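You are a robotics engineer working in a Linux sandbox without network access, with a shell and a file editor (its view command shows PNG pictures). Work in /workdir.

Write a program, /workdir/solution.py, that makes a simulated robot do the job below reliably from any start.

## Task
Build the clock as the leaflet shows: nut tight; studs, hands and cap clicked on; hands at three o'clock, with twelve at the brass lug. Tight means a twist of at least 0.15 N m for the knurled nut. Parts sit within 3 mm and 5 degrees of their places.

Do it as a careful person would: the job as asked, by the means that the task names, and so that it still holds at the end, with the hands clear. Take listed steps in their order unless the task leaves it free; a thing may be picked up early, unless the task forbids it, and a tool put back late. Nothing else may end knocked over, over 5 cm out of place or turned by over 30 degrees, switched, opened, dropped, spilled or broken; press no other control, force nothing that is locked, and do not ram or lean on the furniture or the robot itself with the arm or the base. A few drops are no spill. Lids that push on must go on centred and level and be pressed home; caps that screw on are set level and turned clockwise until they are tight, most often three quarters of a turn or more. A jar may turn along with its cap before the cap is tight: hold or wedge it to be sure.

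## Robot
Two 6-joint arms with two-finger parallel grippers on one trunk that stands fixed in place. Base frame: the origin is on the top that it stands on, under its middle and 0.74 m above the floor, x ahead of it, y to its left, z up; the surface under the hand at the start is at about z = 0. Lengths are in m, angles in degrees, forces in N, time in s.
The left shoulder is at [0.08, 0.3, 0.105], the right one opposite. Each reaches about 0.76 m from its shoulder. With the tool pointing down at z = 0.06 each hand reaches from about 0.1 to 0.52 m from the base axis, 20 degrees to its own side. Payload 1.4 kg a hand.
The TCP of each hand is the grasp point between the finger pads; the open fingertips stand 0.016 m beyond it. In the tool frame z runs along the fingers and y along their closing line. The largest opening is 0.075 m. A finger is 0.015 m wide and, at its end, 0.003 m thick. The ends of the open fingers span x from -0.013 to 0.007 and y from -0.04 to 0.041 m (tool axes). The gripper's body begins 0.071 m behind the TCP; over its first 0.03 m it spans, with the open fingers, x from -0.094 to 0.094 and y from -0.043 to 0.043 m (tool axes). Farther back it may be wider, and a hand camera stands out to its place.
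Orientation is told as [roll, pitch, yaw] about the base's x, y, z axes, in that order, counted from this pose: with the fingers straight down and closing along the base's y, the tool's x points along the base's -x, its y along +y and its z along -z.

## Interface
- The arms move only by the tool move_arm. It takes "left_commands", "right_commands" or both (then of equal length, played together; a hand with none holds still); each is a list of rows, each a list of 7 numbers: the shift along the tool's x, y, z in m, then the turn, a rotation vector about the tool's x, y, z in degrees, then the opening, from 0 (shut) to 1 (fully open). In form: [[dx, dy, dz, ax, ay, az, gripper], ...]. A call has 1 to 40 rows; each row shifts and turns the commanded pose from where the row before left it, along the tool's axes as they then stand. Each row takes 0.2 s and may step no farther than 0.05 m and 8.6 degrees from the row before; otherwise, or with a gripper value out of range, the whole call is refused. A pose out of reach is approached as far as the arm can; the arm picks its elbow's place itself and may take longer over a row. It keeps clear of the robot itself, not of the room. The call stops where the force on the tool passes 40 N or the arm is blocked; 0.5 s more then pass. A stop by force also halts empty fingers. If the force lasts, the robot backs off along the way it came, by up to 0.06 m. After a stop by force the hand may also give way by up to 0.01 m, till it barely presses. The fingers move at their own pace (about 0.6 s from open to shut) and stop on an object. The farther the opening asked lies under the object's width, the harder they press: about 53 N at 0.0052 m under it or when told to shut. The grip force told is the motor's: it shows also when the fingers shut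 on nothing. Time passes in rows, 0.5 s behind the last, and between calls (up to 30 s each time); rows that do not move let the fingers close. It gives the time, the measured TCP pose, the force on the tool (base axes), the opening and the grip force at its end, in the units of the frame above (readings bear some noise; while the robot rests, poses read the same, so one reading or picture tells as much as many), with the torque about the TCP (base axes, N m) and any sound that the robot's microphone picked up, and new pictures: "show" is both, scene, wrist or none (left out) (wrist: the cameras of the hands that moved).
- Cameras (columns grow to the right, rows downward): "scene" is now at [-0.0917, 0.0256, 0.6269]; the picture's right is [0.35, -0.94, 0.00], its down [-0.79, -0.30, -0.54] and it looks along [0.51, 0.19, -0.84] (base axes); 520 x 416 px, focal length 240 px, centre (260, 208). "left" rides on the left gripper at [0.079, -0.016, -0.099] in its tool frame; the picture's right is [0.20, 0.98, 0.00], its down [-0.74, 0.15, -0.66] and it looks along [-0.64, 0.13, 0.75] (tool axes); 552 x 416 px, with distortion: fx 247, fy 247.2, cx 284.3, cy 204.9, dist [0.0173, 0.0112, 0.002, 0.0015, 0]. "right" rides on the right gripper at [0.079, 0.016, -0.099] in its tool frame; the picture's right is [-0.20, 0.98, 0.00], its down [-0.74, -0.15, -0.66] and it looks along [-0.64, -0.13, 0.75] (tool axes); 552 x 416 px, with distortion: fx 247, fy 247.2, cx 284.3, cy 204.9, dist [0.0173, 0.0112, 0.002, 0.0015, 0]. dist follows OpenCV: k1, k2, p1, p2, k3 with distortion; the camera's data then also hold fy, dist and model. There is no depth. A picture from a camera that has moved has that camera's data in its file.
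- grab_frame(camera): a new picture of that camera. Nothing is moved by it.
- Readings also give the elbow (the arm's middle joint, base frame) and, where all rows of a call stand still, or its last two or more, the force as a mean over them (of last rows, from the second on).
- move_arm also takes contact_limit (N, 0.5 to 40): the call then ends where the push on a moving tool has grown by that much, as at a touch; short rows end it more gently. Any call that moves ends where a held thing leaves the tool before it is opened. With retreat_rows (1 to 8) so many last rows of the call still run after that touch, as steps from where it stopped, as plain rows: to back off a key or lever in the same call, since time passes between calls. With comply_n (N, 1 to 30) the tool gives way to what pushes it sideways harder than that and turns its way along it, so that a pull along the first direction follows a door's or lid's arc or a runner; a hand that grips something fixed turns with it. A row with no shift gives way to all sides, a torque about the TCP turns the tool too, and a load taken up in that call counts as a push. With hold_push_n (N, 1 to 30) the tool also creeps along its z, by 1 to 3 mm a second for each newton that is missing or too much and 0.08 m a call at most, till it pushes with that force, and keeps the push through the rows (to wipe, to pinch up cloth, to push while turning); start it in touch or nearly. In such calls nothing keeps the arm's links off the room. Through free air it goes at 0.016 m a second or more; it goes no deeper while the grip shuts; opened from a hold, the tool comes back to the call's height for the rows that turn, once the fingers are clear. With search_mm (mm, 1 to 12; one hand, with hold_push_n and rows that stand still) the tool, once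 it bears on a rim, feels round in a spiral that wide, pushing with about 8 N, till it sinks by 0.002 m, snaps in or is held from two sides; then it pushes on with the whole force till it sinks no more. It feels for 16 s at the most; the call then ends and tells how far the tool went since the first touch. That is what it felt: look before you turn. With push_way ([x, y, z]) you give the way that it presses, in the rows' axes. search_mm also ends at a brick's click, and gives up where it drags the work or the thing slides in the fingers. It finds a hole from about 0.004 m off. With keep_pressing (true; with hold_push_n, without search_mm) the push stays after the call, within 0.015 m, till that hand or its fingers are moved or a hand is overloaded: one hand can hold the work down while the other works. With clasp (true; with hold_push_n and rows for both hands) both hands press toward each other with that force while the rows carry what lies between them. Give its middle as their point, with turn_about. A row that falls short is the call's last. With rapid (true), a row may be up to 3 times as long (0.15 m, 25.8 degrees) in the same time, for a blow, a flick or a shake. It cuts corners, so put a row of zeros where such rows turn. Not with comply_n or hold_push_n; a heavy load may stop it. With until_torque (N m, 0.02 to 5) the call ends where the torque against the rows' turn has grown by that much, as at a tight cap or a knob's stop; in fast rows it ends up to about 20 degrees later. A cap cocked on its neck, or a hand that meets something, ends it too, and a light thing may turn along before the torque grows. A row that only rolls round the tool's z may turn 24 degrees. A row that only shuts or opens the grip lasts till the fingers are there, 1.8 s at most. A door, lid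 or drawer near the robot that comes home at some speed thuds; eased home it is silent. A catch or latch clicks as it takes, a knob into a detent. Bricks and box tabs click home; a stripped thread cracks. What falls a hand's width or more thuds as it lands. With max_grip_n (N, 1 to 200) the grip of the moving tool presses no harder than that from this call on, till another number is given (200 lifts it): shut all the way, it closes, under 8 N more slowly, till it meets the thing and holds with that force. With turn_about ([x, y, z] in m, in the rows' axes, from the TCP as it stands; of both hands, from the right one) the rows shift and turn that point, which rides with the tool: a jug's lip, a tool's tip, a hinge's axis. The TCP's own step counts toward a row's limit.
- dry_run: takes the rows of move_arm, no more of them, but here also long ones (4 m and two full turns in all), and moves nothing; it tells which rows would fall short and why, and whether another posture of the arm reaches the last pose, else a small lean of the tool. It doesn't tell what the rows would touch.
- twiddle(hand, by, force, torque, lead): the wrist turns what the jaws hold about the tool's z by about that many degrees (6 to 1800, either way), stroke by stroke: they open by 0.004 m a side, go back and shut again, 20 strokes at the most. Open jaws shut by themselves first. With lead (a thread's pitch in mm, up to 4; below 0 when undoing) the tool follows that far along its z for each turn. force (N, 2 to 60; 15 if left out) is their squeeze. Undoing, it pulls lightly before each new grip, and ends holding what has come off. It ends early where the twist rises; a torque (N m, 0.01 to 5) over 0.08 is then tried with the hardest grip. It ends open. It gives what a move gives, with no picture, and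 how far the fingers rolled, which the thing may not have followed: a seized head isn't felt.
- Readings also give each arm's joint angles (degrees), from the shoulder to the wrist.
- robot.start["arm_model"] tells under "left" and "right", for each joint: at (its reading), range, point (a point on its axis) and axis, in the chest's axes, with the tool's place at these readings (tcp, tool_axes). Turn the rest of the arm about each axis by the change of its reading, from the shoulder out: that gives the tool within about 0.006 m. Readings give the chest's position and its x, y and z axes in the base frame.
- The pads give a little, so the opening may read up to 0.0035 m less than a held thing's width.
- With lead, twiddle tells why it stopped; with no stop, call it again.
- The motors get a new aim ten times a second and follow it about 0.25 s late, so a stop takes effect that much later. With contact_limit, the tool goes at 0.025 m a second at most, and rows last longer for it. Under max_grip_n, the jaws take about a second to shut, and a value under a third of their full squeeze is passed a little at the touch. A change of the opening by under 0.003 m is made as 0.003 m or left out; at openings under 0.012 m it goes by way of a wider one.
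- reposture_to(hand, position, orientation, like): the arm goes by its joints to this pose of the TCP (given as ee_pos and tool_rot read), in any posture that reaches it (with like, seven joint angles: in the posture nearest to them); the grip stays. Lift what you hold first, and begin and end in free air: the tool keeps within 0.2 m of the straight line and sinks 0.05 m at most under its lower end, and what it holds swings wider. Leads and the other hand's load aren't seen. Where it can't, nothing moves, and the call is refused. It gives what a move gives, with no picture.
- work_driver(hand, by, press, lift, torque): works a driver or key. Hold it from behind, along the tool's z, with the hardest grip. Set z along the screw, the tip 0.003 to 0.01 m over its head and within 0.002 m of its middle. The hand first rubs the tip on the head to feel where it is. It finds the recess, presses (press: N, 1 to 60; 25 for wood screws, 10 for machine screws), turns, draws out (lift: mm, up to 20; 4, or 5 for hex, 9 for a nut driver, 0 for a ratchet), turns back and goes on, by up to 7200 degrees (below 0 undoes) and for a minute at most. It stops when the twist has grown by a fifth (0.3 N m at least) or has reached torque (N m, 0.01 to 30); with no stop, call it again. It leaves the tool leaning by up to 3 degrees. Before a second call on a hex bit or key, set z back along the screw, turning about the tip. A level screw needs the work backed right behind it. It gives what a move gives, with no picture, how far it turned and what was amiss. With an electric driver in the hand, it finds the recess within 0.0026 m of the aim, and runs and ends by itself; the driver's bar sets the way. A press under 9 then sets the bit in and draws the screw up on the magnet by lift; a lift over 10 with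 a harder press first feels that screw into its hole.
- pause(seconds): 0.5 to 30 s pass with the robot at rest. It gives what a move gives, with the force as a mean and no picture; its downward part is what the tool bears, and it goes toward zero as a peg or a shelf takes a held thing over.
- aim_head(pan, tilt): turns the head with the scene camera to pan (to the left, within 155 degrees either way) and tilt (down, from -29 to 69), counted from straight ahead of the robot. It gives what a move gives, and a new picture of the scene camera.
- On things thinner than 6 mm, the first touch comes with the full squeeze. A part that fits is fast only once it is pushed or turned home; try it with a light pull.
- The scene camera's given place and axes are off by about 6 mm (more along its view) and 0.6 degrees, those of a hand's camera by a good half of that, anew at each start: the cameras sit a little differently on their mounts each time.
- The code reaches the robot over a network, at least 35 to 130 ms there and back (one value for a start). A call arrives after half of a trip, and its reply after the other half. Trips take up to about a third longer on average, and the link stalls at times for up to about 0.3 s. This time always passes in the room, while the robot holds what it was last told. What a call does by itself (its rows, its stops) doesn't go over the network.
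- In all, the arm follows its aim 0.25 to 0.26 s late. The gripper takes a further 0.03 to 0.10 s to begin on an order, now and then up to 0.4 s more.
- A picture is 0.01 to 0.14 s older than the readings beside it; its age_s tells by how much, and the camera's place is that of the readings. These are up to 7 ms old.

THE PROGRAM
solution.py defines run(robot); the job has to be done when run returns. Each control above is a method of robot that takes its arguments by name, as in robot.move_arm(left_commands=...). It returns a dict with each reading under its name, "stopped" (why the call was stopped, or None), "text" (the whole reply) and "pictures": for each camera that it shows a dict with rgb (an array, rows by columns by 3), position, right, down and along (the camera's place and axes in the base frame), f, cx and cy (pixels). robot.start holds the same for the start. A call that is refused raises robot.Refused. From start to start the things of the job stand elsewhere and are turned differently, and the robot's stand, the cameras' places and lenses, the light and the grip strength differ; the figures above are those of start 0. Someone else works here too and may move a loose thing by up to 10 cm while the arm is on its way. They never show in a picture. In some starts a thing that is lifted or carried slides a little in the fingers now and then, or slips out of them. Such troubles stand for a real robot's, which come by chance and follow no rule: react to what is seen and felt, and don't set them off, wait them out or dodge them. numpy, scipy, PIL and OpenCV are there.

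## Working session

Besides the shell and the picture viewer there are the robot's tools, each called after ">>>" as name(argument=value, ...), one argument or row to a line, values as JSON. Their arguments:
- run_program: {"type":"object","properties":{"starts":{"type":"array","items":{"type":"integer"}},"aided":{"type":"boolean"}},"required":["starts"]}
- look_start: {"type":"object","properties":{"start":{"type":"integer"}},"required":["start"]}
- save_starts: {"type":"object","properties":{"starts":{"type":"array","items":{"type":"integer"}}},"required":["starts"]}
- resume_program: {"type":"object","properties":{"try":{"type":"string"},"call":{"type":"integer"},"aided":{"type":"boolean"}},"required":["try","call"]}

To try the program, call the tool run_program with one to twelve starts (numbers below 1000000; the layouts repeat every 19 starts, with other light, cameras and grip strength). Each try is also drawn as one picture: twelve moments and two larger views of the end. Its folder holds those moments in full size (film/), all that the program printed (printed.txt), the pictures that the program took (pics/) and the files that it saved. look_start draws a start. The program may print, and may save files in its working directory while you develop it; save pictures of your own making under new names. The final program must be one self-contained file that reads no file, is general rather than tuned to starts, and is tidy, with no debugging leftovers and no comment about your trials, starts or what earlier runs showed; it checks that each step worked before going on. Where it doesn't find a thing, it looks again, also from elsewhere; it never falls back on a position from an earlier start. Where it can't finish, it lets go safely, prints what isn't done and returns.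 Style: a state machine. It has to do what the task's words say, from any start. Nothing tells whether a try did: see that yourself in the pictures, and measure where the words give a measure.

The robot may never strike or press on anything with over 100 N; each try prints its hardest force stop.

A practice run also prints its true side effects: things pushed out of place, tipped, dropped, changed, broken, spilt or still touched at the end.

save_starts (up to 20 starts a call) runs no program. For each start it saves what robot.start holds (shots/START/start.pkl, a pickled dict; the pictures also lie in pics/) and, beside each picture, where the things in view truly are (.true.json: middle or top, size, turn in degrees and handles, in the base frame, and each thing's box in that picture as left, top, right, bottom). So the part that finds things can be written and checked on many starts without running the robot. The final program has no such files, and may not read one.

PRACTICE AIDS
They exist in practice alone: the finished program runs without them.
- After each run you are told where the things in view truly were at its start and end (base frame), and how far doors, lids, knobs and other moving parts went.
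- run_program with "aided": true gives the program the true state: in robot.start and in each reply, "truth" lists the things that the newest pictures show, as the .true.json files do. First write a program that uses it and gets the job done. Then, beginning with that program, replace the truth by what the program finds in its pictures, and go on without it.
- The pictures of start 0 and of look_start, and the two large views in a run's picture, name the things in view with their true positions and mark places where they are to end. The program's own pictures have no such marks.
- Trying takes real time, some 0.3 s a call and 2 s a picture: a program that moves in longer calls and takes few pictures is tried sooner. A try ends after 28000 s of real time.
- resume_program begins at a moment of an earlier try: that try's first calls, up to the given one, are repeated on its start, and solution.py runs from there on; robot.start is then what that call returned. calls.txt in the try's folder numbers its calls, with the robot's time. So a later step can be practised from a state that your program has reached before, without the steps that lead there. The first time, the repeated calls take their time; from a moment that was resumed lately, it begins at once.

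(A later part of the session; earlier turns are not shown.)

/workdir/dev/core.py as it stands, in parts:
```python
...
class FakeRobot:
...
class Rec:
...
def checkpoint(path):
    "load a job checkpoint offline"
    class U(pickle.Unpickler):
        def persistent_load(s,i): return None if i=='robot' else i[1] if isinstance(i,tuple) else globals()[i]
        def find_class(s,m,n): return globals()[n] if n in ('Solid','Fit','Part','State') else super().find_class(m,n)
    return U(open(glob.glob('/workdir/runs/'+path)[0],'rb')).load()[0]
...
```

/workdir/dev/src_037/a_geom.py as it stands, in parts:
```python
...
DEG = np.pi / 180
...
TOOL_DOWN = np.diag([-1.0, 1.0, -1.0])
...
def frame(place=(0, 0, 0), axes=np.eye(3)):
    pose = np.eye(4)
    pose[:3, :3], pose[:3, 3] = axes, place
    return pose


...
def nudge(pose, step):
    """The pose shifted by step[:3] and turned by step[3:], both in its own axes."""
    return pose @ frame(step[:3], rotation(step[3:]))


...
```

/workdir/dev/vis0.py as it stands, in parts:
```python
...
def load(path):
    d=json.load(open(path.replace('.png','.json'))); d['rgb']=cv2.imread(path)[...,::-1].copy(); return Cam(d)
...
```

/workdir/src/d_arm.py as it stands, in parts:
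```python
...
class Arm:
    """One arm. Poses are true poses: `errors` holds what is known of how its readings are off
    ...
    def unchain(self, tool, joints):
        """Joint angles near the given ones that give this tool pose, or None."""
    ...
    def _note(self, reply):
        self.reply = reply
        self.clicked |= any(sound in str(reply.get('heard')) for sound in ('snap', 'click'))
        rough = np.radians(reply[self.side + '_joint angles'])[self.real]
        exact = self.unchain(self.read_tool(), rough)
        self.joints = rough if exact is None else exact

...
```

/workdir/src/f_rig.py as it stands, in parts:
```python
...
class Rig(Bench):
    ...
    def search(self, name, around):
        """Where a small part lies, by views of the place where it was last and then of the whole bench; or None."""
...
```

```bash
cd /workdir; ls runs/038_start55 | grep ck_ | sort -t_ -k2 -n | head -20 | tr '\n' ' '; grep -n "=====" runs/038_start55/log.txt | head -16; cat dev/t35.py; cat dev/core.py | head -40
```

```text
ck_0_SURVEY.pkl ck_3_CALIBRATE.pkl ck_26_CHOOSE.pkl ck_26_FIND.pkl ck_30_PICK.pkl ck_43_HAND_OVER.pkl ck_51_PICK.pkl ck_70_SET_ON.pkl ck_82_LET_GO.pkl ck_86_INSPECT.pkl ck_88_CHOOSE.pkl ck_88_FIND.pkl ck_90_LIFT_FACE.pkl ck_99_LAY_FACE.pkl ck_123_TURN_FACE.pkl ck_125_CHOOSE.pkl ck_125_PICK.pkl ck_136_RECOVER.pkl ck_140_SEARCH.pkl ck_169_RECOVER.pkl 1:[0] ===== SURVEY None t=0
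5:[3] ===== CALIBRATE None t=6
50:[26] ===== CHOOSE None t=75
51:[26] ===== FIND movement t=75
55:[30] ===== PICK movement t=88
67:[43] ===== HAND_OVER movement t=100
74:[51] ===== PICK movement t=112
93:[70] ===== SET_ON movement t=139
110:[82] ===== LET_GO movement t=154
112:[86] ===== INSPECT movement t=159
115:[88] ===== CHOOSE movement t=160
116:[88] ===== FIND face t=160
120:[90] ===== LIFT_FACE face t=163
127:[99] ===== LAY_FACE face t=191
149:[123] ===== TURN_FACE face t=226
153:[125] ===== CHOOSE face t=227
from core import *
def rd(rep,s): return frame(rep[s+'_ee_pos'],Rotation.from_euler('xyz',rep[s+'_tool_rot'],degrees=True).as_matrix()@TOOL_DOWN)
for run in sorted(glob.glob('/workdir/runs/'+sys.argv[1]+'*')):
  r=Rec(os.path.basename(run)); st=r.start; arms={s:Arm(type('R',(),dict(start=dict(FakeRobot(0).start,**st)))(),s) for s in ('left','right')}
  A={s:rd(st,s) for s in arms}; t=0
  for i,(n,kw,rep) in enumerate(r.calls,1):
    for s in arms:
        if n=='move_arm' and s+'_commands' in kw:
            rows=np.array(kw[s+'_commands']); el=[]; q=arms[s].joints
            for row in rows:
                A[s]=nudge(A[s],np.r_[row[:3],np.radians(row[3:6])])
                if len(rows)>8 or len(sys.argv)>2:
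                    q2=arms[s].unchain(A[s],q); q=q if q2 is None else q2; el.append(round(q[2]/DEG))
            M=rd(rep,s); arms[s]._note(rep)
            if rep['stopped'] or 'out of reach' in rep['text']: A[s]=M
            e=(tip_of(M)-tip_of(A[s]))*1000
            if (len(rows)>8 and norm(e)>12) or (len(sys.argv)>2 and int(sys.argv[2])<=i<=int(sys.argv[3])): print(os.path.basename(run),i,s,len(rows),'dt %.1f'%(rep['time_s']-t),e.round(1),np.degrees(rotation_vector(M@A[s].T)).round(1),'elbow',el[::3],el[-1:],rep[s+'_joint angles'][3],((arms[s].joints-q)/DEG).round(1))
    t=rep.get('time_s',t)
import sys,pickle,json,glob,os
sys.path.insert(0,'/workdir/dev')
def _load(*names):
    for n in names: exec(compile(open(f'/workdir/src/{n}.py').read(),f'/workdir/src/{n}.py','exec'),globals())
_load(*sorted(os.path.basename(f)[:-3] for f in glob.glob('/workdir/src/*.py')))
np.set_printoptions(suppress=True,linewidth=200,precision=4)
from base import rpy2R, R2rpy, Kin as OldKin
def save(name,im): cv2.imwrite('/workdir/pics/'+name,np.ascontiguousarray(np.clip(im,0,255).astype(np.uint8)[...,::-1]))
def grid(ims,cols):
    ims=list(ims); h=max(i.shape[0] for i in ims); w=max(i.shape[1] for i in ims)
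    ims=[cv2.copyMakeBorder(i,0,h-i.shape[0],0,w-i.shape[1],0) for i in ims]
    while len(ims)%cols: ims.append(np.zeros_like(ims[0]))
    return np.vstack([np.hstack(ims[i:i+cols]) for i in range(0,len(ims),cols)])
def logs(run): return pickle.load(open(f'/workdir/runs/{run}/log.pkl','rb'))
def shots(d,side,tag):
    for e in d['L' if side=='left' else 'R']:
        if e.get('tag')==tag and side in e['rep']['pictures']:
            r=e['rep']; c=Picture(r['pictures'][side]); c.rep=r; c.side=side
            c.tool=frame(r[side+'_ee_pos'],rpy2R(r[side+'_tool_rot'])); c.q=np.radians(r[side+'_joint angles'])[[0,1,3,4,5,6]]; c.opening=r[side+'_opening']
            yield c
def overlay(pic,items,scale=3,box=None,pad=15,rot=True,ground='table'):
    "items: list of (solids,pose)"
    im=cv2.resize(np.clip(pic.rgb*1.15,0,255).astype(np.uint8),None,fx=scale,fy=scale,interpolation=cv2.INTER_CUBIC); allp=[]
    for solids,pose in items:
        e=visible_edges(pic,solids,pose,ground)
        if e is None: continue
        o,pl=edge_offsets(pic,e,e.pixels,1); allp.append(e.pixels)
        for u,oo,p in zip(e.pixels,o,pl):
            col=(0,255,255) if abs(oo)<0.6 and p>0.4 else (255,255,0) if abs(oo)<1.2 and p>0.4 else (255,0,255)
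            cv2.circle(im,tuple(np.round(((u+.5)*scale-.5)*16).astype(int)),12,col,-1,cv2.LINE_AA,4)
    if box is None and allp:
        a=np.concatenate(allp); box=np.r_[a.min(0)-pad,a.max(0)+pad]
    if box is not None:
        b=(np.maximum(box,0)*scale).astype(int); im=im[b[1]:b[3],b[0]:b[2]]
    return np.ascontiguousarray(im[::-1,::-1] if rot else im)
def topview(pic,pose,z,half,res=0.0003):
    n=int(half/res); a=-np.arange(-n,n+1)*res
    X,Y=np.meshgrid(a,a,indexing='ij')
    return pic.sample(pic.project(carry(pose,np.stack([X,Y,np.full_like(X,z)],-1))))
def carry(pose, points): return np.asarray(points, float)[...,:3] @ pose[:3, :3].T + pose[:3, 3]
```

```bash
cd /workdir; sed -n 153,185p runs/038_start55/log.txt | cut -c1-260; cd dev; python t35.py 038_start55 125 136; python - <<'E'
from core import *
r=Rec('038_start55')
for i in range(125,137):
    n,kw,rep=r.calls[i-1]
    print(i,n,rep.get('left_joint angles'),rep.get('right_joint angles'),rep.get('right_force'), [l for l in rep.get('text','').split('\n') if 'allow' in l])
print(r.start['arm_model']['right']['range'])
E
```

```text
[125] ===== CHOOSE face t=227
[125] ===== PICK washer t=227
[125] travel left via 0 room 0.00 height 80.00
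[127] board 1.00 292 [10.77 -1.84  3.14 -0.77 -0.04 -0.02]
[127] see washer 0.68 73 [-5.33 -1.55  0.05  0.    0.   -0.67] T<[ 317. -104.   18.] -91.0 0 [16. 19.]>
[129]    touch 0.00 0.43 [0.4, -0.4, 0.7]
[130]    touch 2.00 1.36 [3.7, -3.9, 1.2]
[131]    touch 4.00 2.82 [1.3, -2.0, 1.4]
[132]    touch 6.00 4.51 [0.6, -0.3, 2.1]
[133]    touch 8.00 6.04 [-1.7, 2.6, 0.1]
[134]    touch 10.00 7.89 [-0.8, 2.1, 0.5]
[135]    touch 12.00 9.81 [0.9, -1.9, 3.6]
[135]   ground off 1.47
[136] see washer 0.28 75 [-1.27 -6.77 -0.01 -0.    0.    0.04] T<[317. -99.  18.] -88.0 41 [ 8. 29.]>
[136] SETBACK washer the washer is not where it lay
[136] ===== RECOVER washer t=240
[136] recover left tip [ 309.9 -105.2   11.1] F [0.9, -1.9, 3.6] T [-0.02, 0.0, 0.01] open 44.0 0.20
[137] TRUTH washer [([0.317, -0.099, 0.018], -88.0, 41, [0.008, 0.029])]
[140] ===== SEARCH washer t=243
[140] travel left via 0 room 0.00 height 51.00
[142] travel right via 0 room 0.00 height 46.00
[144] see washer 0.30 54 [-0.43 -2.69 -0.    0.   -0.    0.01] T<[317. -99.  18.] -88.0 41 [ 8. 29.]>
[144] travel right via 0 room 0.00 height 46.00
[146] spot washer [] T<[317. -99.  18.] -88.0 41 [ 8. 29.]>
[146] travel right via 0 room 0.00 height 46.00
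[148] spot washer [] T<[317. -99.  18.] -88.0 41 [ 8. 29.]>
[148] travel right via 0 room 0.00 height 46.00
[150] spot washer [] T<[317. -99.  18.] -88.0 41 [ 8. 29.]>
[150] travel right via 0 room 0.00 height 46.00
[151] travel left via 0 room 0.00 height 80.00
[153] spot washer [] T<[317. -99.  18.] -88.0 41 [ 8. 29.]>
[153] travel left via 0 room 0.00 height 58.00
[155] spot washer [] T<[317. -99.  18.] -88.0 41 [ 8. 29.]>
038_start55 99 right 9 dt 2.4 [ -2.3  -4.  -22.1] [-3.   1.6 -0.2] elbow [116, 115, 114] [113] 114.1 [0.1 0.9 0.8 1.7 0.2 0.2]
038_start55 100 right 17 dt 4.0 [ -3.   -1.8 -12.7] [-2.   2.4 -0.4] elbow [113, 116, 128, 143, 152, 155] [155] 155.2 [ 0.4 -0.5  0.5  3.   0.7  0.3]
038_start55 126 left 21 dt 5.0 [ 20.8 -32.4   3.5] [-7.1 -4.2 -0.4] elbow [84, 74, 56, 42, 37, 32, 32] [32] 32.4 [-0.1 -0.3  0.9 -9.3 -0.3 -0.2]
038_start55 128 left 3 dt 1.3 [  7.3 -10.6  -4.2] [-1.8 -0.9 -0.3] elbow [34] [38] 36.4 [-0.1  1.5 -1.7 -1.9 -0.2 -0.3]
038_start55 129 left 5 dt 1.6 [-0.   0.5 -2.6] [ 0.3  0.3 -0.1] elbow [39, 42] [43] 43.2 [-0.1  0.5 -0.2  0.2 -0.1 -0.2]
038_start55 130 left 1 dt 0.7 [ 0.1  0.8 -1.6] [ 0.1  0.2 -0.1] elbow [44] [44] 44.0 [-0.1  0.2  0.1 -0.  -0.1 -0.2]
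038_start55 131 left 1 dt 0.8 [-0.2  0.8 -0.1] [ 0.   0.2 -0.1] elbow [45] [45] 44.6 [-0.1 -0.1  0.1  0.  -0.2 -0.2]
038_start55 132 left 1 dt 0.7 [-0.3  0.6  1.6] [ 0.   0.2 -0.1] elbow [45] [45] 44.6 [-0.1  0.  -0.5  0.5 -0.2 -0.2]
038_start55 133 left 1 dt 0.8 [-0.6  1.1  3.3] [-0.1  0.  -0.2] elbow [46] [46] 45.6 [-0.  -0.4 -0.   0.4 -0.1 -0.2]
038_start55 134 left 1 dt 0.8 [-0.9  0.7  5.1] [-0.2  0.  -0.2] elbow [46] [46] 45.6 [-0.  -0.4 -0.4  0.7 -0.2 -0.2]
038_start55 135 left 1 dt 0.7 [-0.8  0.2  7.1] [-0.3 -0.1 -0.2] elbow [47] [47] 46.0 [ 0.  -0.4 -0.8  1.  -0.1 -0.2]
038_start55 154 left 17 dt 4.2 [ 21.9 -21.1   9.6] [-4.7 -4.9 -0.4] elbow [73, 63, 47, 38, 36, 36] [36] 36.2 [ 0.1 -0.3 -0.2 -6.8  0.1 -0.1]
038_start55 186 left 17 dt 4.2 [ 16.1 -20.5   4.8] [-3.9 -4.  -0.5] elbow [73, 63, 47, 38, 36, 36] [36] 37.5 [ 0.5 -0.7  1.4 -6.8  0.2  0.2]
038_start55 218 left 17 dt 4.1 [ 18.2 -18.9   3.1] [-3.8 -3.9 -0.7] elbow [72, 63, 47, 38, 36, 36] [36] 37.5 [ 0.2 -0.4  1.2 -6.7 -0.  -0.2]
038_start55 250 left 17 dt 4.1 [ 13.  -15.1  -2.2] [-2.7 -2.8 -0.4] elbow [73, 63, 47, 38, 36, 36] [36] 38.9 [ 0.3 -0.8  2.8 -6.3  0.2  0.1]
038_start55 282 left 17 dt 4.1 [ 12.8 -14.7   1.6] [-3.1 -3.1 -0.5] elbow [73, 63, 47, 38, 36, 36] [36] 39.0 [ 0.2 -1.1  2.6 -6.1  0.  -0.1]
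038_start55 314 left 17 dt 4.1 [ 17.8 -19.2   3.8] [-4.  -3.8 -0.5] elbow [73, 63, 47, 38, 36, 36] [36] 37.5 [ 0.2 -0.5  1.3 -6.8 -0.1  0. ]
125 grab_frame None None None []
126 move_arm [56.8, 56.9, 0.0, 32.4, 73.7, 90.8, 57.3] [-3.7, -1.2, 0.0, 101.0, 80.8, 90.1, -1.6] [0.3, 0.6, -0.5] ["left joints allow a turn about the tool's z of: [10.0, -60.0]"]
127 grab_frame None None None []
128 move_arm [57.4, 57.7, 0.0, 36.4, 75.5, 90.9, 57.8] [-3.7, -1.2, 0.0, 101.0, 80.8, 90.1, -1.6] [-0.1, 1.1, 0.4] ["left joints allow a turn about the tool's z of: [20.0, -60.0]"]
129 move_arm [57.5, 55.3, 0.0, 43.2, 74.7, 91.0, 58.0] [-3.7, -1.1, 0.0, 101.0, 80.8, 90.1, -1.6] [-0.4, 0.9, 0.2] ["left joints allow a turn about the tool's z of: [40.0, -60.0]"]
130 move_arm [57.4, 54.9, 0.0, 44.0, 74.1, 91.0, 58.0] [-3.7, -1.1, 0.0, 101.0, 80.8, 90.1, -1.6] [-0.1, 1.3, 0.0] ["left joints allow a turn about the tool's z of: [40.0, -60.0]"]
131 move_arm [57.5, 54.7, 0.0, 44.6, 73.7, 91.0, 58.0] [-3.7, -1.1, 0.0, 101.0, 80.8, 90.1, -1.6] [0.4, 1.2, 0.0] ["left joints allow a turn about the tool's z of: [50.0, -60.0]"]
132 move_arm [57.5, 54.7, 0.0, 44.6, 73.6, 91.0, 58.0] [-3.7, -1.1, 0.0, 101.0, 80.8, 90.1, -1.6] [0.6, 0.5, 0.3] ["left joints allow a turn about the tool's z of: [180.0, -60.0]"]
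133 move_arm [57.5, 54.2, 0.0, 45.6, 73.0, 91.0, 58.0] [-3.7, -1.1, 0.0, 101.0, 80.8, 90.1, -1.6] [-0.1, -0.1, -0.1] ["left joints allow a turn about the tool's z of: [180.0, -60.0]"]
134 move_arm [57.6, 54.2, 0.0, 45.6, 72.9, 91.0, 58.0] [-3.7, -1.1, 0.0, 101.0, 80.8, 90.1, -1.6] [0.2, 0.0, -0.5] ["left joints allow a turn about the tool's z of: [180.0, -60.0]"]
135 move_arm [57.6, 54.0, 0.0, 46.0, 72.5, 91.0, 58.0] [-3.7, -1.1, 0.0, 101.0, 80.8, 90.1, -1.6] [-1.0, -0.2, -0.2] ["left joints allow a turn about the tool's z of: [180.0, -60.0]"]
136 grab_frame None None None []
[[-148.0, 173.0], [-88.0, 118.0], [0.0, 0.0], [2.0, 175.0], [-88.0, 88.0], [2.0, 178.0], [-118.0, 118.0]]
```

```bash
cd /workdir/dev; cat > t38.py <<'E'
from core import *
def rd(rep,s): return frame(rep[s+'_ee_pos'],Rotation.from_euler('xyz',rep[s+'_tool_rot'],degrees=True).as_matrix()@TOOL_DOWN)
out=[]
for run in sorted(glob.glob('/workdir/runs/038*')):
  r=Rec(os.path.basename(run)); st=r.start; arms={s:Arm(type('R',(),dict(start=dict(FakeRobot(0).start,**st)))(),s) for s in ('left','right')}
  A={s:rd(st,s) for s in arms}
  for i,(n,kw,rep) in enumerate(r.calls,1):
    for s in arms:
        if n=='move_arm' and s+'_commands' in kw:
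            rows=np.array(kw[s+'_commands']); q=arms[s].joints; qs=[q]
            for row in rows:
                A[s]=nudge(A[s],np.r_[row[:3],np.radians(row[3:6])])
                if len(rows)>8:
                    q2=arms[s].unchain(A[s],q); q=q if q2 is None else q2; qs.append(q)
            M=rd(rep,s); arms[s]._note(rep)
            if rep['stopped'] or 'out of reach' in rep['text']: A[s]=M
            elif len(rows)>8: out.append((os.path.basename(run),i,s,np.array(qs)/DEG,arms[s].joints/DEG))
pickle.dump(out,open('/tmp/t38.pkl','wb'))
E
python t38.py; python - <<'E'
import pickle,numpy as np
np.set_printoptions(suppress=True,linewidth=220,precision=1)
out=pickle.load(open('/tmp/t38.pkl','rb'))
print(len(out))
sel=[o for o in out if o[3][-1][2]<48 or abs(o[4][3]-o[3][-1][3])>4]
sel.sort(key=lambda o:o[3][-1][2])
seen=set()
for run,i,s,qs,m in sel:
    k=(run,tuple(np.round(qs[-1]/3)))
    if k in seen: continue
    seen.add(k)
    print(run[-2:],i,s[0],qs[-1],'err',m-qs[-1],'pitch hist',qs[-12::2,3],'max',qs[:,3].max().round())
E
```

```text
1005
55 126 l [56.8 57.1 31.6 83.  91.  57.4] err [-0.1 -0.3  0.9 -9.3 -0.3 -0.2] pitch hist [78.1 78.9 82.  83.  83.  83. ] max 83.0
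58 21 r [57.6 51.7 31.7 77.8 89.3  1.9] err [ 0.1 -0.3 -0.   0.1  0.1  0.1] pitch hist [74.9 76.6 77.5 77.8 77.8 77.8] max 78.0
53 21 r [63.4 50.6 32.2 81.7 91.3  1.6] err [-0.2  0.3 -0.6  0.2 -0.  -0. ] pitch hist [77.1 79.8 81.3 81.7 81.7 81.7] max 82.0
54 21 r [56.7 50.4 33.6 77.6 87.8 -1.6] err [-0.2 -0.9  1.5 -0.9  0.  -0. ] pitch hist [74.8 76.4 77.3 77.6 77.6 77.6] max 78.0
59 21 r [60.3 49.8 33.8 72.5 92.9  1.8] err [-0.  -0.1  0.5 -0.1  0.2  0.1] pitch hist [70.8 71.7 72.3 72.5 72.5 72.5] max 72.0
55 186 l [43.1 43.5 36.3 81.8 91.5  1.4] err [ 0.5 -0.7  1.4 -6.8  0.2  0.2] pitch hist [80.  81.  81.7 81.8 81.8 81.8] max 82.0
57 21 r [63.9 45.9 39.7 76.  88.3 -3.5] err [-0.1 -0.3  0.2  0.1 -0.   0.1] pitch hist [73.3 74.9 75.7 76.  76.  76. ] max 76.0
55 24 l [67.7 45.4 39.8 71.7 92.   2. ] err [-0.   0.5 -1.3  0.8  0.1 -0.1] pitch hist [72.2 72.1 72.  71.8 71.8 71.7] max 74.0
58 430 l [64.9 52.7 40.5 85.4 90.1 -1.5] err [-0.  -1.1  1.4 -0.7  0.1  0.1] pitch hist [76.9 78.6 80.1 80.9 82.2 85.4] max 85.0
46 358 l [ 75.4  50.9  43.3  84.7  90.7 -27.7] err [ 0.1 -0.6  1.3 -0.8  0.1  0.1] pitch hist [78.9 79.6 80.1 80.4 81.5 84.7] max 85.0
54 26 l [42.8 45.8 43.5 75.5 87.3 -1.8] err [ 0.1 -0.1 -0.   0.   0.1  0.1] pitch hist [78.  77.7 77.1 76.4 75.7 75.5] max 78.0
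52 26 l [35.4 46.1 44.1 71.7 89.4 -3. ] err [ 0.2 -0.8  1.2 -0.5  0.3 -0.2] pitch hist [82.5 81.2 78.5 75.4 72.9 71.7] max 83.0
57 178 l [63.  50.6 44.4 84.7 89.5 -1.4] err [-0.1  0.2 -0.8  0.6 -0.1  0. ] pitch hist [75.1 77.9 80.1 81.2 82.4 84.7] max 85.0
44 131 r [56.1 39.4 44.9 74.7 87.2  0.1] err [-0.1  0.2  0.1  0.  -0.  -0.1] pitch hist [80.7 79.8 79.1 78.7 78.4 74.7] max 85.0
44 205 l [ 64.3  51.1  45.2  84.7  87.7 -55.1] err [ 0.  -0.4  0.2 -0.1  0.1  0. ] pitch hist [78.8 79.6 80.6 81.4 82.4 84.7] max 85.0
45 24 l [70.6 44.8 45.3 65.2 90.1 -4.3] err [-0.1 -0.1 -0.2  0.1 -0.1  0.3] pitch hist [55.3 56.4 58.7 61.8 64.1 65.2] max 81.0
45 347 l [ 74.5  49.4  45.9  85.   90.1 -60.1] err [ 0.1 -1.   1.5 -0.9  0.2  0. ] pitch hist [79.2 79.8 80.3 80.5 81.8 85. ] max 85.0
46 522 l [ 63.8  49.6  46.1  83.3  90.7 -34.5] err [ 0.2 -0.5  0.9 -0.5  0.2  0.1] pitch hist [74.6 76.8 78.5 79.4 80.6 83.3] max 83.0
46 184 r [80.3 54.  46.8 81.2 88.1 -5.1] err [-0.1 -0.5  0.5 -0.3 -0.1 -0. ] pitch hist [75.3 75.7 76.  76.2 78.7 81.2] max 81.0
59 46 r [78.  51.1 46.8 78.5 92.3 29.5] err [ 0.1 -0.5  0.6 -0.6  0.2  0.2] pitch hist [78.9 79.  79.  79.1 78.8 78.5] max 79.0
51 21 r [57.4 44.1 46.9 66.3 89.8 -4.6] err [-0.3 -0.2 -0.2  0.6 -0.2 -0. ] pitch hist [70.9 70.5 69.6 68.2 66.9 66.3] max 71.0
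46 21 r [59.3 42.3 47.  82.5 88.1 -2.8] err [-0.3 -0.4  0.6 -0.5 -0.   0.1] pitch hist [68.6 72.  75.9 79.2 81.4 82.5] max 83.0
58 29 r [33.1 46.5 47.  72.5 89.2  1.8] err [-0.1 -0.2  0.1  0.1 -0.2  0.1] pitch hist [78.5 76.8 75.1 73.8 73.  72.5] max 82.0
58 156 l [ 55.3  49.3  47.3  82.1  90.2 -86.1] err [ 0.  -1.3  2.1 -1.3  0.2  0.2] pitch hist [76.7 77.4 78.  78.3 79.4 82.1] max 82.0
52 21 r [56.3 44.  47.4 67.8 87.6 -3.1] err [-0.1 -0.2  0.1  0.   0.   0.1] pitch hist [67.  67.1 67.3 67.5 67.7 67.8] max 68.0
52 171 l [ 57.   49.4  47.5  85.3  89.6 -58.8] err [ 0.1 -0.5  0.5 -0.1  0.1  0.2] pitch hist [79.7 80.4 81.2 81.8 82.8 85.3] max 85.0
54 524 l [ 78.   48.7  47.6  83.5  87.4 -57.4] err [ 0.1 -0.8  1.5 -1.   0.3  0.1] pitch hist [79.7 79.7 79.6 79.5 80.5 83.5] max 84.0
45 387 l [  79.    48.5   47.7   84.    90.2 -104.3] err [ 0.3 -1.1  1.9 -0.9  0.3 -0.1] pitch hist [80.4 80.  79.6 79.3 80.4 84. ] max 84.0
46 120 l [52.  49.  47.7 82.3 90.8 84.4] err [ 0.1 -0.2 -0.   0.1 -0.1 -0. ] pitch hist [77.3 78.1 78.7 79.  79.9 82.3] max 82.0
51 181 r [ 74.9  53.6  47.8  80.8  89.9 -18.1] err [-0.1  0.2 -0.7  0.4  0.  -0. ] pitch hist [80.4 80.4 80.5 80.5 80.6 80.8] max 81.0
56 557 l [ 76.6  48.7  47.9  83.6  88.8 -75.2] err [ 0.  -0.8  0.7 -0.5 -0.1  0.2] pitch hist [77.8 78.2 78.9 79.4 80.5 83.6] max 84.0
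55 21 r [55.2 42.4 47.9 75.2 90.3 -2.1] err [ 0.1 -0.6  0.7 -0.3  0.1  0.2] pitch hist [67.2 69.1 71.3 73.3 74.5 75.2] max 75.0
58 26 l [39.9 43.7 48.  66.7 90.4 -1.4] err [ 0.   0.6 -1.6  1.3 -0.1 -0.1] pitch hist [81.8 79.8 74.8 69.4 66.7] max 82.0
```

```bash
cd /workdir/dev; python - <<'E'
from core import *
import re
out=pickle.load(open('/tmp/t38.pkl','rb'))
for run in sorted(glob.glob('/workdir/runs/03[78]*')):
    cks=sorted(glob.glob(run+'/ck_*.pkl'),key=lambda f:int(f.split('ck_')[1].split('_')[0]))
    job=checkpoint(os.path.relpath(cks[-1],'/workdir/runs'))
    job=job[0] if isinstance(job,tuple) else job
    r=Rec(os.path.basename(run))
    mx={s:max(rep[s+'_joint angles'][4] for n,kw,rep in r.calls if s+'_joint angles' in rep) for s in ('left','right')}
    print(os.path.basename(run),*[(job.rig.__dict__[s].errors[:6]/DEG).round(1) for s in ('left','right')],mx)
E
```

```text
037_start39 [-0.2  0.9 -1.   1.6 -0.   2.1] [-0.3  0.8  0.3 -2.3  0.5 -3. ] {'left': 85.1, 'right': 86.4}
037_start40 [-0.5  0.1 -0.1 -3.6  0.2 -0.3] [-0.9  1.4 -0.2  2.4 -2.4 -0.4] {'left': 85.8, 'right': 85.6}
037_start41 [-0.4  0.6 -0.3 -0.  -0.8  2.1] [-0.2  0.8 -0.9 -1.7  2.   1.9] {'left': 84.5, 'right': 85.7}
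037_start42 [ 0.4 -0.3 -0.   0.1 -0.4 -0.8] [ 0.5  0.3 -0.2 -0.9  2.8 -1.8] {'left': 86.3, 'right': 83.7}
037_start43 [-0.2  0.7 -0.1  1.8 -0.7  2.8] [-0.4  0.6  1.1  3.5 -0.7 -2.8] {'left': 83.6, 'right': 84.1}
037_start44 [ 0.2 -0.2  0.2 -1.   2.3 -0.3] [ 0.1  0.2 -0.1 -4.3  1.7 -2.7] {'left': 82.2, 'right': 85.5}
037_start45 [-0.5  1.9 -0.3 -2.  -0.2  4.1] [-0.4  0.1 -0.2 -1.3  0.7  0.2] {'left': 86.1, 'right': 82.1}
037_start46 [-0.5  1.4 -0.4 -0.  -0.7  0.8] [-0.2  0.8  0.1 -2.5  1.9  3.1] {'left': 87.1, 'right': 85.7}
037_start47 [-0.3  1.  -0.3 -0.2  0.2 -1.3] [-0.2  1.2 -0.2  2.1  0.5  0.3] {'left': 85.1, 'right': 83.5}
037_start48 [-0.1  0.5 -0.2 -0.   2.1 -2.3] [-0.4  0.5 -0.8  1.8 -0.4 -3.9] {'left': 84.2, 'right': 84.0}
037_start49 [-0.   0.7 -0.4  2.5  1.3 -2.1] [-0.2  0.8  0.2 -2.6  0.1 -0.2] {'left': 82.0, 'right': 86.5}
037_start50 [-0.2  0.4  0.1  1.5 -0.3 -3. ] [ 0.4  0.1  1.  -1.2  2.2 -0.3] {'left': 84.8, 'right': 82.0}
038_start44 [ 0.4 -0.3  0.2 -0.8  2.4 -0.5] [ 0.2  0.  -0.2 -4.1  1.9 -2.3] {'left': 85.0, 'right': 86.3}
038_start45 [-0.4  1.1 -0.3 -1.1 -0.2  4.3] [-0.4  0.1 -0.5 -1.1  0.7  0.1] {'left': 84.2, 'right': 86.0}
038_start46 [-0.5  1.1 -0.7  0.7 -0.7  0.9] [-0.3  0.8 -0.2 -2.3  1.8  3.2] {'left': 83.9, 'right': 85.5}
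038_start51 [ 0.2  0.1 -0.7 -4.3  1.3  2.1] [-0.1  0.7  0.1 -3.  -0.1  2.9] {'left': 85.5, 'right': 85.8}
038_start52 [-0.1  0.6 -0.5 -2.2  0.4  2.6] [ 0.1  0.4  0.8 -5.5  1.6  1.2] {'left': 86.7, 'right': 85.9}
038_start53 [-0.3  1.4 -0.2  3.4  0.1  0.2] [-0.5  1.3  0.8 -1.6 -1.2 -1.9] {'left': 81.8, 'right': 86.4}
038_start54 [ 0.2  0.8 -0.9  0.1  2.5  1.8] [ 0.1  0.8  0.5 -2.8  1.7  0.8] {'left': 83.9, 'right': 86.4}
038_start55 [-0.4  0.5  0.4  7.3 -1.   1.5] [-0.2  0.6 -0.2 -0.9 -0.3  2.6] {'left': 80.1, 'right': 85.4}
038_start56 [ 0.3  0.4 -0.4 -0.3  1.2  5.2] [ 0.4  0.7  1.1 -2.3  0.8  6.9] {'left': 83.5, 'right': 85.1}
038_start57 [-0.1  1.2 -0.2 -0.5  0.4  1.8] [ 0.3  0.7 -0.2  2.6  1.8  4.9] {'left': 85.4, 'right': 84.3}
038_start58 [-0.2  0.5 -1.2  2.  -0.1  2.2] [-0.3  0.8  0.1 -2.1  0.6 -3. ] {'left': 86.1, 'right': 85.7}
038_start59 [-0.4 -0.  -0.2 -3.3  0.3 -0.7] [-0.9  1.  -0.4  3.3 -2.3 -0.5] {'left': 85.5, 'right': 85.5}
```

```bash
cd /workdir/dev; python - <<'E'
from core import *
np.set_printoptions(precision=1)
out=pickle.load(open('/tmp/t38.pkl','rb'))
for run,i,s,qs,m in out:
    if run.endswith('55') and s=='left' and qs[-1][3]>68 and i<200: print(i,qs[-1],(m-qs[-1]))
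print()
for run,i,s,qs,m in out:
    if run.endswith('53') and s=='left' and qs[-1][3]>78: print(i,qs[-1],(m-qs[-1]))
r=Rec('038_start55'); print(r.start['left_joint angles'], r.calls[125][2]['text'])
E
```

```text
1 [-70.    4.9  95.   80.2  90.    0. ] [ 0.2  0.2 -0.  -0.   0.1 -0.1]
4 [34.5 24.8 76.6 78.6 90.   0. ] [ 0.1 -0.3  0.1  0.1  0.1  0.3]
6 [30.8 16.8 92.1 71.1 90.  66.3] [ 0.1  0.3  0.   0.1  0.1 -0.3]
8 [ 38.3  16.8  92.1  71.1  90.  -66.3] [-0.3  0.5 -0.5  0.4 -0.   0.2]
10 [34.5 20.5 90.6 68.9 90.  -0. ] [ 0.  -0.4  0.3  0.   0.  -0.2]
12 [-76.    2.2  95.7  73.8  90.9  -6.9] [-0.2  0.4 -0.2 -0.1 -0.1 -0.2]
24 [67.7 45.4 39.8 71.7 92.   2. ] [-0.   0.5 -1.3  0.8  0.1 -0.1]
27 [-72.3   2.9  94.8  73.8  91.1  -7.2] [ 0.2  0.2  0.1 -0.1 -0.  -0.1]
91 [-75.6   1.8  96.2  73.7  91.   -7.4] [-0.   0.2 -0.  -0.1  0.  -0. ]
101 [40.3 11.2 82.2 78.4 91.   2.3] [ 0.1  0.3  0.2 -0.1 -0.1  0.2]
126 [56.8 57.1 31.6 83.  91.  57.4] [-0.1 -0.3  0.9 -9.3 -0.3 -0.2]
141 [-72.5   3.   94.7  73.7  91.   -5.9] [ 0.1  0.1  0.1 -0.1 -0.   0.1]
152 [67.  20.2 73.9 77.6 91.   3.2] [ 0.3  0.1  0.1 -0.2  0.2  0.4]
154 [43.1 43.5 36.3 81.8 91.5  1.4] [ 0.1 -0.3 -0.2 -6.8  0.1 -0.1]
156 [ 38.1 -16.4 112.1  76.   91.    4.2] [-0.   0.1 -0.1  0.3 -0.   0. ]
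158 [17.6 23.9 68.7 79.1 91.   0.3] [ 0.2 -0.1  0.4 -0.5 -0.1 -0.1]
160 [-75.6   1.8  96.2  73.7  91.   -7.4] [ 0.2  0.3 -0.  -0.2  0.   0.1]
166 [-36.  -17.2 112.7  76.2  91.   -5.8] [-0.  -0.  -0.1  0.3  0.1  0.2]
168 [-16.   23.5  69.3  78.9  91.   -2.4] [ 0.  -0.5  0.3 -0.1  0.1  0.2]
174 [-75.6   1.8  96.2  73.7  91.   -7.4] [ 0.3 -0.1 -0.1  0.1 -0.  -0.1]
184 [67.  20.2 73.9 77.6 91.   3.2] [-0.2 -0.3  0.3 -0.1  0.  -0.1]
186 [43.1 43.5 36.3 81.8 91.5  1.4] [ 0.5 -0.7  1.4 -6.8  0.2  0.2]
188 [ 38.1 -16.4 112.1  76.   91.    4.2] [ 0.3  0.  -0.5  0.7  0.2  0.2]
190 [17.6 23.9 68.7 79.1 91.   0.3] [-0.3 -0.6  1.3 -1.2 -0.3 -0.4]
192 [-75.6   1.8  96.2  73.7  91.   -7.4] [-0.2 -0.1  0.2 -0.1 -0.  -0.2]
198 [-36.  -17.2 112.7  76.2  91.   -5.8] [-0.3  0.  -0.1  0.3 -0.2 -0.1]

1 [-70.    4.9  94.9  80.2  90.   -0. ] [ 0.3  0.4  0.  -0.1  0.1 -0. ]
24 [62.5 36.5 57.1 81.8 89.9  1.5] [-0.  -0.4  0.   0.1  0.1  0.3]
101 [35.5 -2.4 97.8 79.9 89.9  1.7] [-0.1  0.3 -0.3  0.1  0.   0.3]
[0.4, 25.7, 0.0, 77.9, 77.6, 89.8, 0.3] time_s: 232.3
left_ee_pos: [0.3228, -0.1648, 0.075]
left_tool_rot: [-14.0, -9.7, 1.8]
left_force: [-2.7, 5.7, -3.2]
left_mean force: [-2.76, 4.01, -2.76]
left_ft_torque: [-0.44, -0.29, 0.02]
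left_opening: 0.044
left_finger_force: 0.0
left_joint angles: [56.8, 56.9, 0.0, 32.4, 73.7, 90.8, 57.3]
left_elbow: [0.1919, 0.098, 0.2489]
right_ee_pos: [0.2793, -0.3156, 0.1465]
right_tool_rot: [-0.1, 0.6, -2.1]
right_force: [0.3, 0.6, -0.5]
right_mean force: [-0.12, 0.08, 0.11]
right_ft_torque: [0.01, -0.01, 0.0]
right_opening: 0.0304
right_finger_force: 0.0
right_joint angles: [-3.7, -1.2, 0.0, 101.0, 80.8, 90.1, -1.6]
right_elbow: [0.075, -0.3011, 0.3689]
left joints allow a turn about the tool's z of: [10.0, -60.0]
chest position: [0.0001, 0.0, 0.105]
chest axes: [[1.0, 0.0, 0.0], [0.0, 1.0, 0.0], [0.0, 0.0, 1.0]]
head pan, tilt: [10.1, 57.9]
```

```bash
cd /workdir/runs; for r in 034_* 037_* 038_*; do awk -v r=$r '/=====/{nm=$4" "$5" "$6} /in hand/{l=$0} /SLID/{print r, nm, l}' $r/log.txt; done | sed 's/t=[0-9]*//; s/in hand//; s/  */ /g; s/_start/_/' | cut -c1-170
```

```text
034_20 movement [101] 0.71 0.88 419 [-0.65 -0.05 2.08 0.65 0.34 0.22] T<[333. 150. 45.] -90.0 1 [18. 72.]>
034_20 stud at 3 [552] 0.83 1.00 12 [ 0.96 0.02 -2.11 -0.01 0.31 0.01] T<[335. 87. 46.] -60.0 6 [40. 53.]>
034_27 washer [151] 0.56 0.84 41 [ 0.46 -0.16 -0.55 0.04 -4.09 0.01] T<[286. 101. 80.] -171.0 0 [78. 81.]>
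034_29 cap [767] 0.18 0.66 12 [-0.68 -0.13 0.17 0.02 6.38 0.01] T<[340. 103. 81.] -23.0 0 [76. 86.]>
034_31 movement [76] 0.73 0.89 393 [-0.56 -0.06 1.66 0.58 0.51 0.08] T<[334. 150. 63.] -90.0 0 [36. 90.]>
034_33 nut [243] 0.71 0.87 35 [ 0.01 -0.08 -0.85 0.01 2.66 -0.01] T<[339. 150. 80.] 27.0 1 [77. 84.]>
034_33 stud at 12 [375] 0.72 0.94 13 [-0.04 0.01 0.18 -0. 0.12 0. ] T<[401. 152. 47.] -29.0 1 [41. 52.]>
034_33 stud at 3 [438] 0.75 0.93 16 [ 0.97 -0.01 -2.31 -0. 0.26 0.01] T<[333. 90. 46.] -43.0 3 [41. 52.]>
034_33 cap [783] 0.50 0.67 12 [-1.06 -0.14 0.1 0.02 5.97 0.01] T<[331. 150. 83.] 47.0 0 [78. 88.]>
034_35 movement [72] 0.79 0.94 395 [-0.46 0.02 1.35 0.57 0.34 0.11] T<[333. 150. 63.] -91.0 0 [36. 90.]>
034_38 washer [168] 0.49 0.66 43 [-0.94 0.02 2.29 0.04 -4.23 0.02] T<[292. 156. 65.] -36.0 1 [63. 66.]>
037_40 movement [67] 0.75 0.94 382 [-0.67 0.04 2.02 0.24 0.54 -0.05] T<[334. 148. 63.] -90.0 0 [36. 89.]>
037_40 stud at 12 [334] 0.78 0.96 15 [ 0.9 0.03 1.82 -0.01 -6.82 0.01] T<[405. 154. 47.] -56.0 0 [41. 52.]>
037_41 washer [179] 0.48 0.73 45 [-0.58 -0.07 1.56 0.04 -6.02 0.03] T<[343. 106. 65.] 56.0 1 [63. 66.]>
037_41 nut [241] 0.70 0.87 34 [-0.88 -0.24 -0.45 0.03 3.89 0.01] T<[338. 100. 80.] 32.0 0 [77. 83.]>
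037_41 stud at 3 [464] 0.82 1.00 17 [ 1.25 -0.23 -2.3 0.04 0.15 0.02] T<[333. 38. 47.] -55.0 1 [41. 52.]>
037_42 movement [65] 0.74 0.89 366 [-0.74 -0.05 1.55 0.51 0.42 0.18] T<[332. 149. 62.] -91.0 0 [35. 89.]>
037_42 nut [245] 0.64 0.82 35 [-1.61 -0.2 2.23 0.04 0.85 0.01] T<[341. 155. 66.] -81.0 2 [63. 70.]>
037_42 stud at 12 [377] 0.81 1.00 12 [ 1.37 0.01 1.93 0. -6.07 -0. ] T<[400. 151. 47.] -73.0 1 [41. 52.]>
037_43 movement [72] 0.76 0.92 399 [-0.48 -0.01 1.51 0.54 0.37 0.16] T<[333. 148. 63.] -90.0 1 [36. 90.]>
037_44 movement [75] 0.72 0.88 381 [-0.55 0.1 1.66 0.56 0.51 0.02] T<[332. 152. 46.] -90.0 0 [19. 73.]>
037_44 movement [251] 0.76 0.91 384 [-0.57 -0. 1.8 0.65 0.2 0.23] T<[333. 141. 63.] -90.0 1 [36. 90.]>
037_44 movement [428] 0.75 0.90 388 [-0.58 0.02 1.95 0.34 0.29 0.13] T<[334. 132. 63.] -90.0 1 [36. 90.]>
037_44 movement [601] 0.71 0.91 388 [-0.76 0.03 2.24 0.18 0.1 0. ] T<[337. 134. 62.] -91.0 1 [35. 89.]>
037_44 movement [794] 0.75 0.90 391 [-0.56 -0.04 1.91 0.54 0.25 0.33] T<[334. 144. 46.] -90.0 1 [18. 73.]>
037_44 movement [923] 0.71 0.90 420 [-0.6 -0.04 2.2 0.54 0.29 0.21] T<[343. 130. 62.] -90.0 1 [35. 89.]>
037_47 movement [113] 0.76 0.92 384 [-0.63 0.05 2.12 0.19 0.66 0. ] T<[333. 148. 63.] -90.0 0 [36. 90.]>
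037_48 washer [193] 0.34 0.74 47 [ 1.2 -0.29 -1.4 0.02 -6.12 0. ] T<[342. 105. 65.] -32.0 1 [63. 66.]>
037_48 stud at 3 [477] 0.79 1.00 13 [ 0.89 0.14 -2.13 -0.02 0.32 -0. ] T<[337. 39. 47.] -52.0 0 [41. 52.]>
037_48 stud at 9 [613] 0.72 0.92 14 [ 1.33 0.08 -0.43 -0.01 -5.89 0.01] T<[340. 166. 47.] -17.0 1 [41. 52.]>
037_49 washer [133] 0.67 0.83 36 [ 0.35 -0.17 -0.54 0.03 0.84 0.01] T<[335. 148. 78.] -51.0 1 [76. 80.]>
037_49 cap [628] 0.10 0.70 10 [ 0.48 -0.14 1.14 0.02 0.04 0.02] T<[339. 151. 82.] 3.0 0 [77. 87.]>
037_50 stud at 12 [343] 0.80 1.00 11 [ 1.09 -0.07 2.24 0.01 -6.56 0.03] T<[401. 152. 47.] -101.0 0 [41. 52.]>
037_50 hour hand [493] 0.82 0.98 25 [-0.51 0.09 1.19 -0.01 -0.41 0.17] T<[334. 134. 81.] -91.0 0 [78. 85.]>
037_50 cap [623] 0.63 0.82 11 [ 1.28 0.01 0.21 -0. -6.14 -0.01] T<[338. 153. 68.] 24.0 1 [63. 73.]>
038_44 movement [103] 0.74 0.89 384 [-0.56 0.1 1.77 0.27 0.57 -0.02] T<[333. 150. 46.] -90.0 1 [19. 73.]>
038_44 hour hand [527] 0.80 0.99 25 [-0.49 0.02 1.18 -0.01 -1.06 0.17] T<[336. 135. 80.] -91.0 0 [77. 83.]>
038_46 washer [144] 0.37 0.67 42 [ 1.11 -0.24 -1.03 0.01 -4.92 0.02] T<[285. 99. 80.] -170.0 1 [78. 81.]>
038_51 movement [69] 0.73 0.88 366 [-0.66 0.08 1.9 0.27 0.72 -0.08] T<[334. 149. 46.] -90.0 0 [19. 72.]>
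038_51 stud at 12 [331] 0.77 0.98 11 [-0.22 -0.02 1.4 0. -0.39 -0.01] T<[399. 151. 60.] -66.0 1 [55. 66.]>
038_51 stud at 12 [340] 0.73 0.89 9 [-1.19 0.01 -0.71 -0. -8.02 -0. ] T<[401. 152. 47.] -66.0 1 [41. 52.]>
038_51 cap [682] 0.63 0.90 10 [-0.17 -0.1 -0.46 0.01 -0.12 -0. ] T<[340. 154. 68.] -36.0 0 [63. 73.]>
038_52 movement [77] 0.73 0.93 376 [-0.93 -0.03 2.34 0.56 0.26 0.17] T<[333. 149. 64.] -91.0 1 [37. 91.]>
038_52 nut [191] 0.28 0.88 34 [-0.18 -0.42 1.02 0.05 5.44 0.01] T<[338. 149. 78.] 11.0 0 [75. 81.]>
038_54 movement [184] 0.76 0.94 369 [-0.52 0.03 1.75 0.63 0.51 0.2 ] T<[334. 151. 63.] -90.0 0 [36. 89.]>
038_54 washer [343] 0.50 0.68 42 [ 1.69 -0.41 -1.8 0.06 -0.8 0.11] T<[336. 153. 46.] -30.0 1 [44. 48.]>
038_54 nut [372] 0.68 0.86 33 [ 0.01 -0.31 -0.68 0.03 3.63 -0.03] T<[337. 148. 80.] 38.0 0 [77. 84.]>
038_56 nut [190] 0.61 0.81 34 [-0.77 -0.09 -0.12 0.02 6.14 -0. ] T<[289. 147. 80.] -71.0 0 [77. 83.]>
038_57 hour hand [507] 0.74 0.95 29 [ 0.06 -0.13 -0.62 -0. 1.38 -0.23] T<[286. 135. 79.] -91.0 0 [76. 83.]>
038_58 stud at 12 [312] 0.66 0.87 13 [-0.27 -0.15 1.3 0.02 -0.42 -0.02] T<[406. 153. 47.] -47.0 0 [41. 52.]>
038_58 stud at 12 [315] 0.71 0.99 12 [ 1.7 0.05 1.03 -0.01 -5.51 -0.02] T<[402. 153. 47.] -47.0 1 [41. 52.]>
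038_58 stud at 12 [318] 0.70 0.91 11 [ 1.48 0.03 0.28 -0.01 -5.33 -0. ] T<[404. 150. 46.] -47.0 5 [40. 53.]>
038_58 stud at 3 [384] 0.68 0.90 13 [ 0.44 0.22 0.41 -0.03 0.02 0.01] T<[336. 85. 59.] -59.0 0 [53. 65.]>
038_58 stud at 3 [393] 0.59 0.84 13 [ 0.08 0.1 -1.42 -0.02 0.06 -0.02] T<[337. 89. 47.] -59.0 0 [41. 52.]>
038_58 stud at 3 [399] 0.77 0.97 16 [ 1.22 -0.08 -1.42 0.01 0.48 0.03] T<[334. 87. 47.] -59.0 1 [41. 52.]>
038_58 stud at 9 [501] 0.78 0.98 10 [ 1.79 0.12 -0.32 -0.02 -5.38 -0. ] T<[339. 217. 47.] 56.0 0 [41. 52.]>
038_59 movement [77] 0.72 0.89 364 [-0.75 0.03 2.21 0.22 0.81 0.01] T<[333. 149. 46.] -90.0 0 [19. 72.]>
038_59 nut [201] 0.64 0.81 35 [-0.22 -0.03 -0.55 0.02 5.86 -0. ] T<[338. 150. 79.] -25.0 0 [76. 82.]>
038_59 stud at 9 [462] 0.76 0.99 14 [ 1.94 0.04 -0.57 -0.01 -5.07 -0.01] T<[338. 217. 47.] -40.0 0 [41. 52.]>
```

```bash
cd /workdir/runs; for r in 032_* 034_* 037_* 038_*; do awk -v r=$r '/=====/{nm=$4" "$5" "$6; first=1} /in hand/{ if(first) print r, nm, $0; first=0}' $r/log.txt; done | sed 's/t=[0-9]*//; s/in hand//; s/  */ /g; s/_start/_/' > /tmp/first.txt; wc -l /tmp/first.txt; python - <<'E'
import re
for l in open('/tmp/first.txt'):
    m=re.search(r'\] (-?[\d.]+) (\d+) \[',l[l.index('T<'):])
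    if m and int(m.group(2))>=3: print(l.strip()[:160])
E
```

```text
482 /tmp/first.txt
032_22 movement [76] 0.21 0.93 381 [-0.04 -0.05 5.06 0.31 -3.94 -0.11] T<[333. 98. 61.] -90.0 5 [32. 90.]>
032_36 stud at 12 [343] 1.00 1.00 12 [-0.42 0.04 0.79 -0. -0.41 -0.01] T<[401. 99. 61.] -52.0 3 [55. 67.]>
034_20 washer [287] 0.10 0.50 41 [-2.35 -0.16 -0.85 0.03 -2.92 0.05] T<[339. 148. 76.] -54.0 33 [65. 87.]>
034_20 stud at 3 [515] 0.99 1.00 11 [-0.76 -0.05 -1.02 0.01 5.94 0.02] T<[333. 88. 60.] -60.0 8 [53. 67.]>
```

```bash
cd /workdir/runs; grep -h -E "SETBACK.*(slipped|left the|dropped|lost)" 03[2-8]_*/log.txt | sed 's/^\[[0-9]*\] //' | sort | uniq -c | cut -c1-200; for r in 03[2-8]_*; do grep -H -A6 -E "SETBACK.*(slipped|left the|dropped|lost|held thing)" $r/log.txt | grep -E "SETBACK|TRUTH|recover" | cut -c1-330; done
```

```text
      1 SETBACK minute hand the left hand was stopped in row 6 (left hand): the held thing left the tool
      1 SETBACK movement the left hand was stopped in row 34 (left hand): the held thing left the tool
      1 SETBACK movement the left hand was stopped in row 4 (left hand): the held thing left the tool
      1 SETBACK movement the left hand was stopped in row 9 (left hand): the held thing left the tool
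      1 SETBACK stud at 9 the left hand was stopped in row 6 (left hand): the held thing left the tool
      2 SETBACK washer the left hand was stopped in row 1 (left hand): the held thing left the tool
032_start35/log.txt:[490] SETBACK movement the left hand was stopped in row 34 (left hand): the held thing left the tool
032_start35/log.txt-[490] recover left tip [340.3 141.7  35.5] F [-1.6, -0.7, -0.2] T [0.02, -0.11, -0.01] open 7.5 52.60
032_start35/log.txt-[491] TRUTH movement [([0.342, 0.153, 0.043], 10.0, 9, [0.013, 0.074])]
034_start20/log.txt:[69] SETBACK movement the left hand was stopped in row 9 (left hand): the held thing left the tool
034_start20/log.txt-[69] recover left tip [227.5 125.5  63.6] F [-1.9, 1.5, -0.3] T [-0.02, -0.06, -0.04] open 0.0 38.20
034_start20/log.txt-[70] TRUTH movement [([0.207, 0.127, 0.027], -171.0, 0, [0.0, 0.053])]
034_start20/log.txt:[261] SETBACK washer the left hand was stopped in row 1 (left hand): the held thing left the tool
034_start20/log.txt-[261] recover left tip [354.3   9.   32.3] F [-0.2, 0.1, -0.1] T [-0.03, -0.03, -0.02] open 0.0 45.00
034_start20/log.txt-[262] TRUTH washer [([0.349, 0.013, 0.017], -65.0, 34, [0.005, 0.028])]
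037_start46/log.txt:[148] SETBACK washer the left hand was stopped in row 1 (left hand): the held thing left the tool
037_start46/log.txt-[148] recover left tip [314.  -92.   21.9] F [-1.4, 1.0, -1.3] T [-0.01, 0.0, -0.02] open 0.0 39.60
037_start46/log.txt-[149] TRUTH washer [([0.318, -0.09, 0.018], -78.0, 0, [0.016, 0.019])]
037_start47/log.txt:[85] SETBACK movement the left hand was stopped in row 4 (left hand): the held thing left the tool
037_start47/log.txt-[85] recover left tip [183.9 113.3  57.7] F [-1.1, 1.9, -0.6] T [-0.01, -0.05, 0.04] open 0.0 33.90
037_start47/log.txt-[86] TRUTH movement [([0.186, 0.117, 0.027], -33.0, 0, [0.0, 0.053])]
037_start47/log.txt:[666] SETBACK minute hand the left hand was stopped in row 6 (left hand): the held thing left the tool
037_start47/log.txt-[666] recover left tip [208.2 -75.9  75. ] F [0.3, -1.5, -0.1] T [0.02, -0.03, 0.01] open 0.0 38.60
037_start47/log.txt-[667] TRUTH minute hand [([0.219, -0.041, 0.002], -72.0, 2, [-0.002, 0.007])]
038_start52/log.txt:[469] SETBACK stud at 9 the left hand was stopped in row 6 (left hand): the held thing left the tool
038_start52/log.txt-[469] recover left tip [199.1 122.4  83.4] F [-0.2, -0.7, -0.2] T [0.0, 0.06, 0.01] open 0.0 38.00
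038_start52/log.txt-[470] TRUTH stud at 9 [([0.4, 0.15, 0.04], -30.0, 0, [0.034, 0.045]), ([0.335, 0.088, 0.04], -44.0, 0, [0.034, 0.045]), ([0.272, 0.154, 0.04], 21.0, 0, [0.034, 0.045]), ([0.001, 0.065, 0.007], -8.0, 5, [0.0, 0.013])]grep: 033_start20/log.txt: No such file or directory
grep: 035_start33/log.txt: No such file or directory
```

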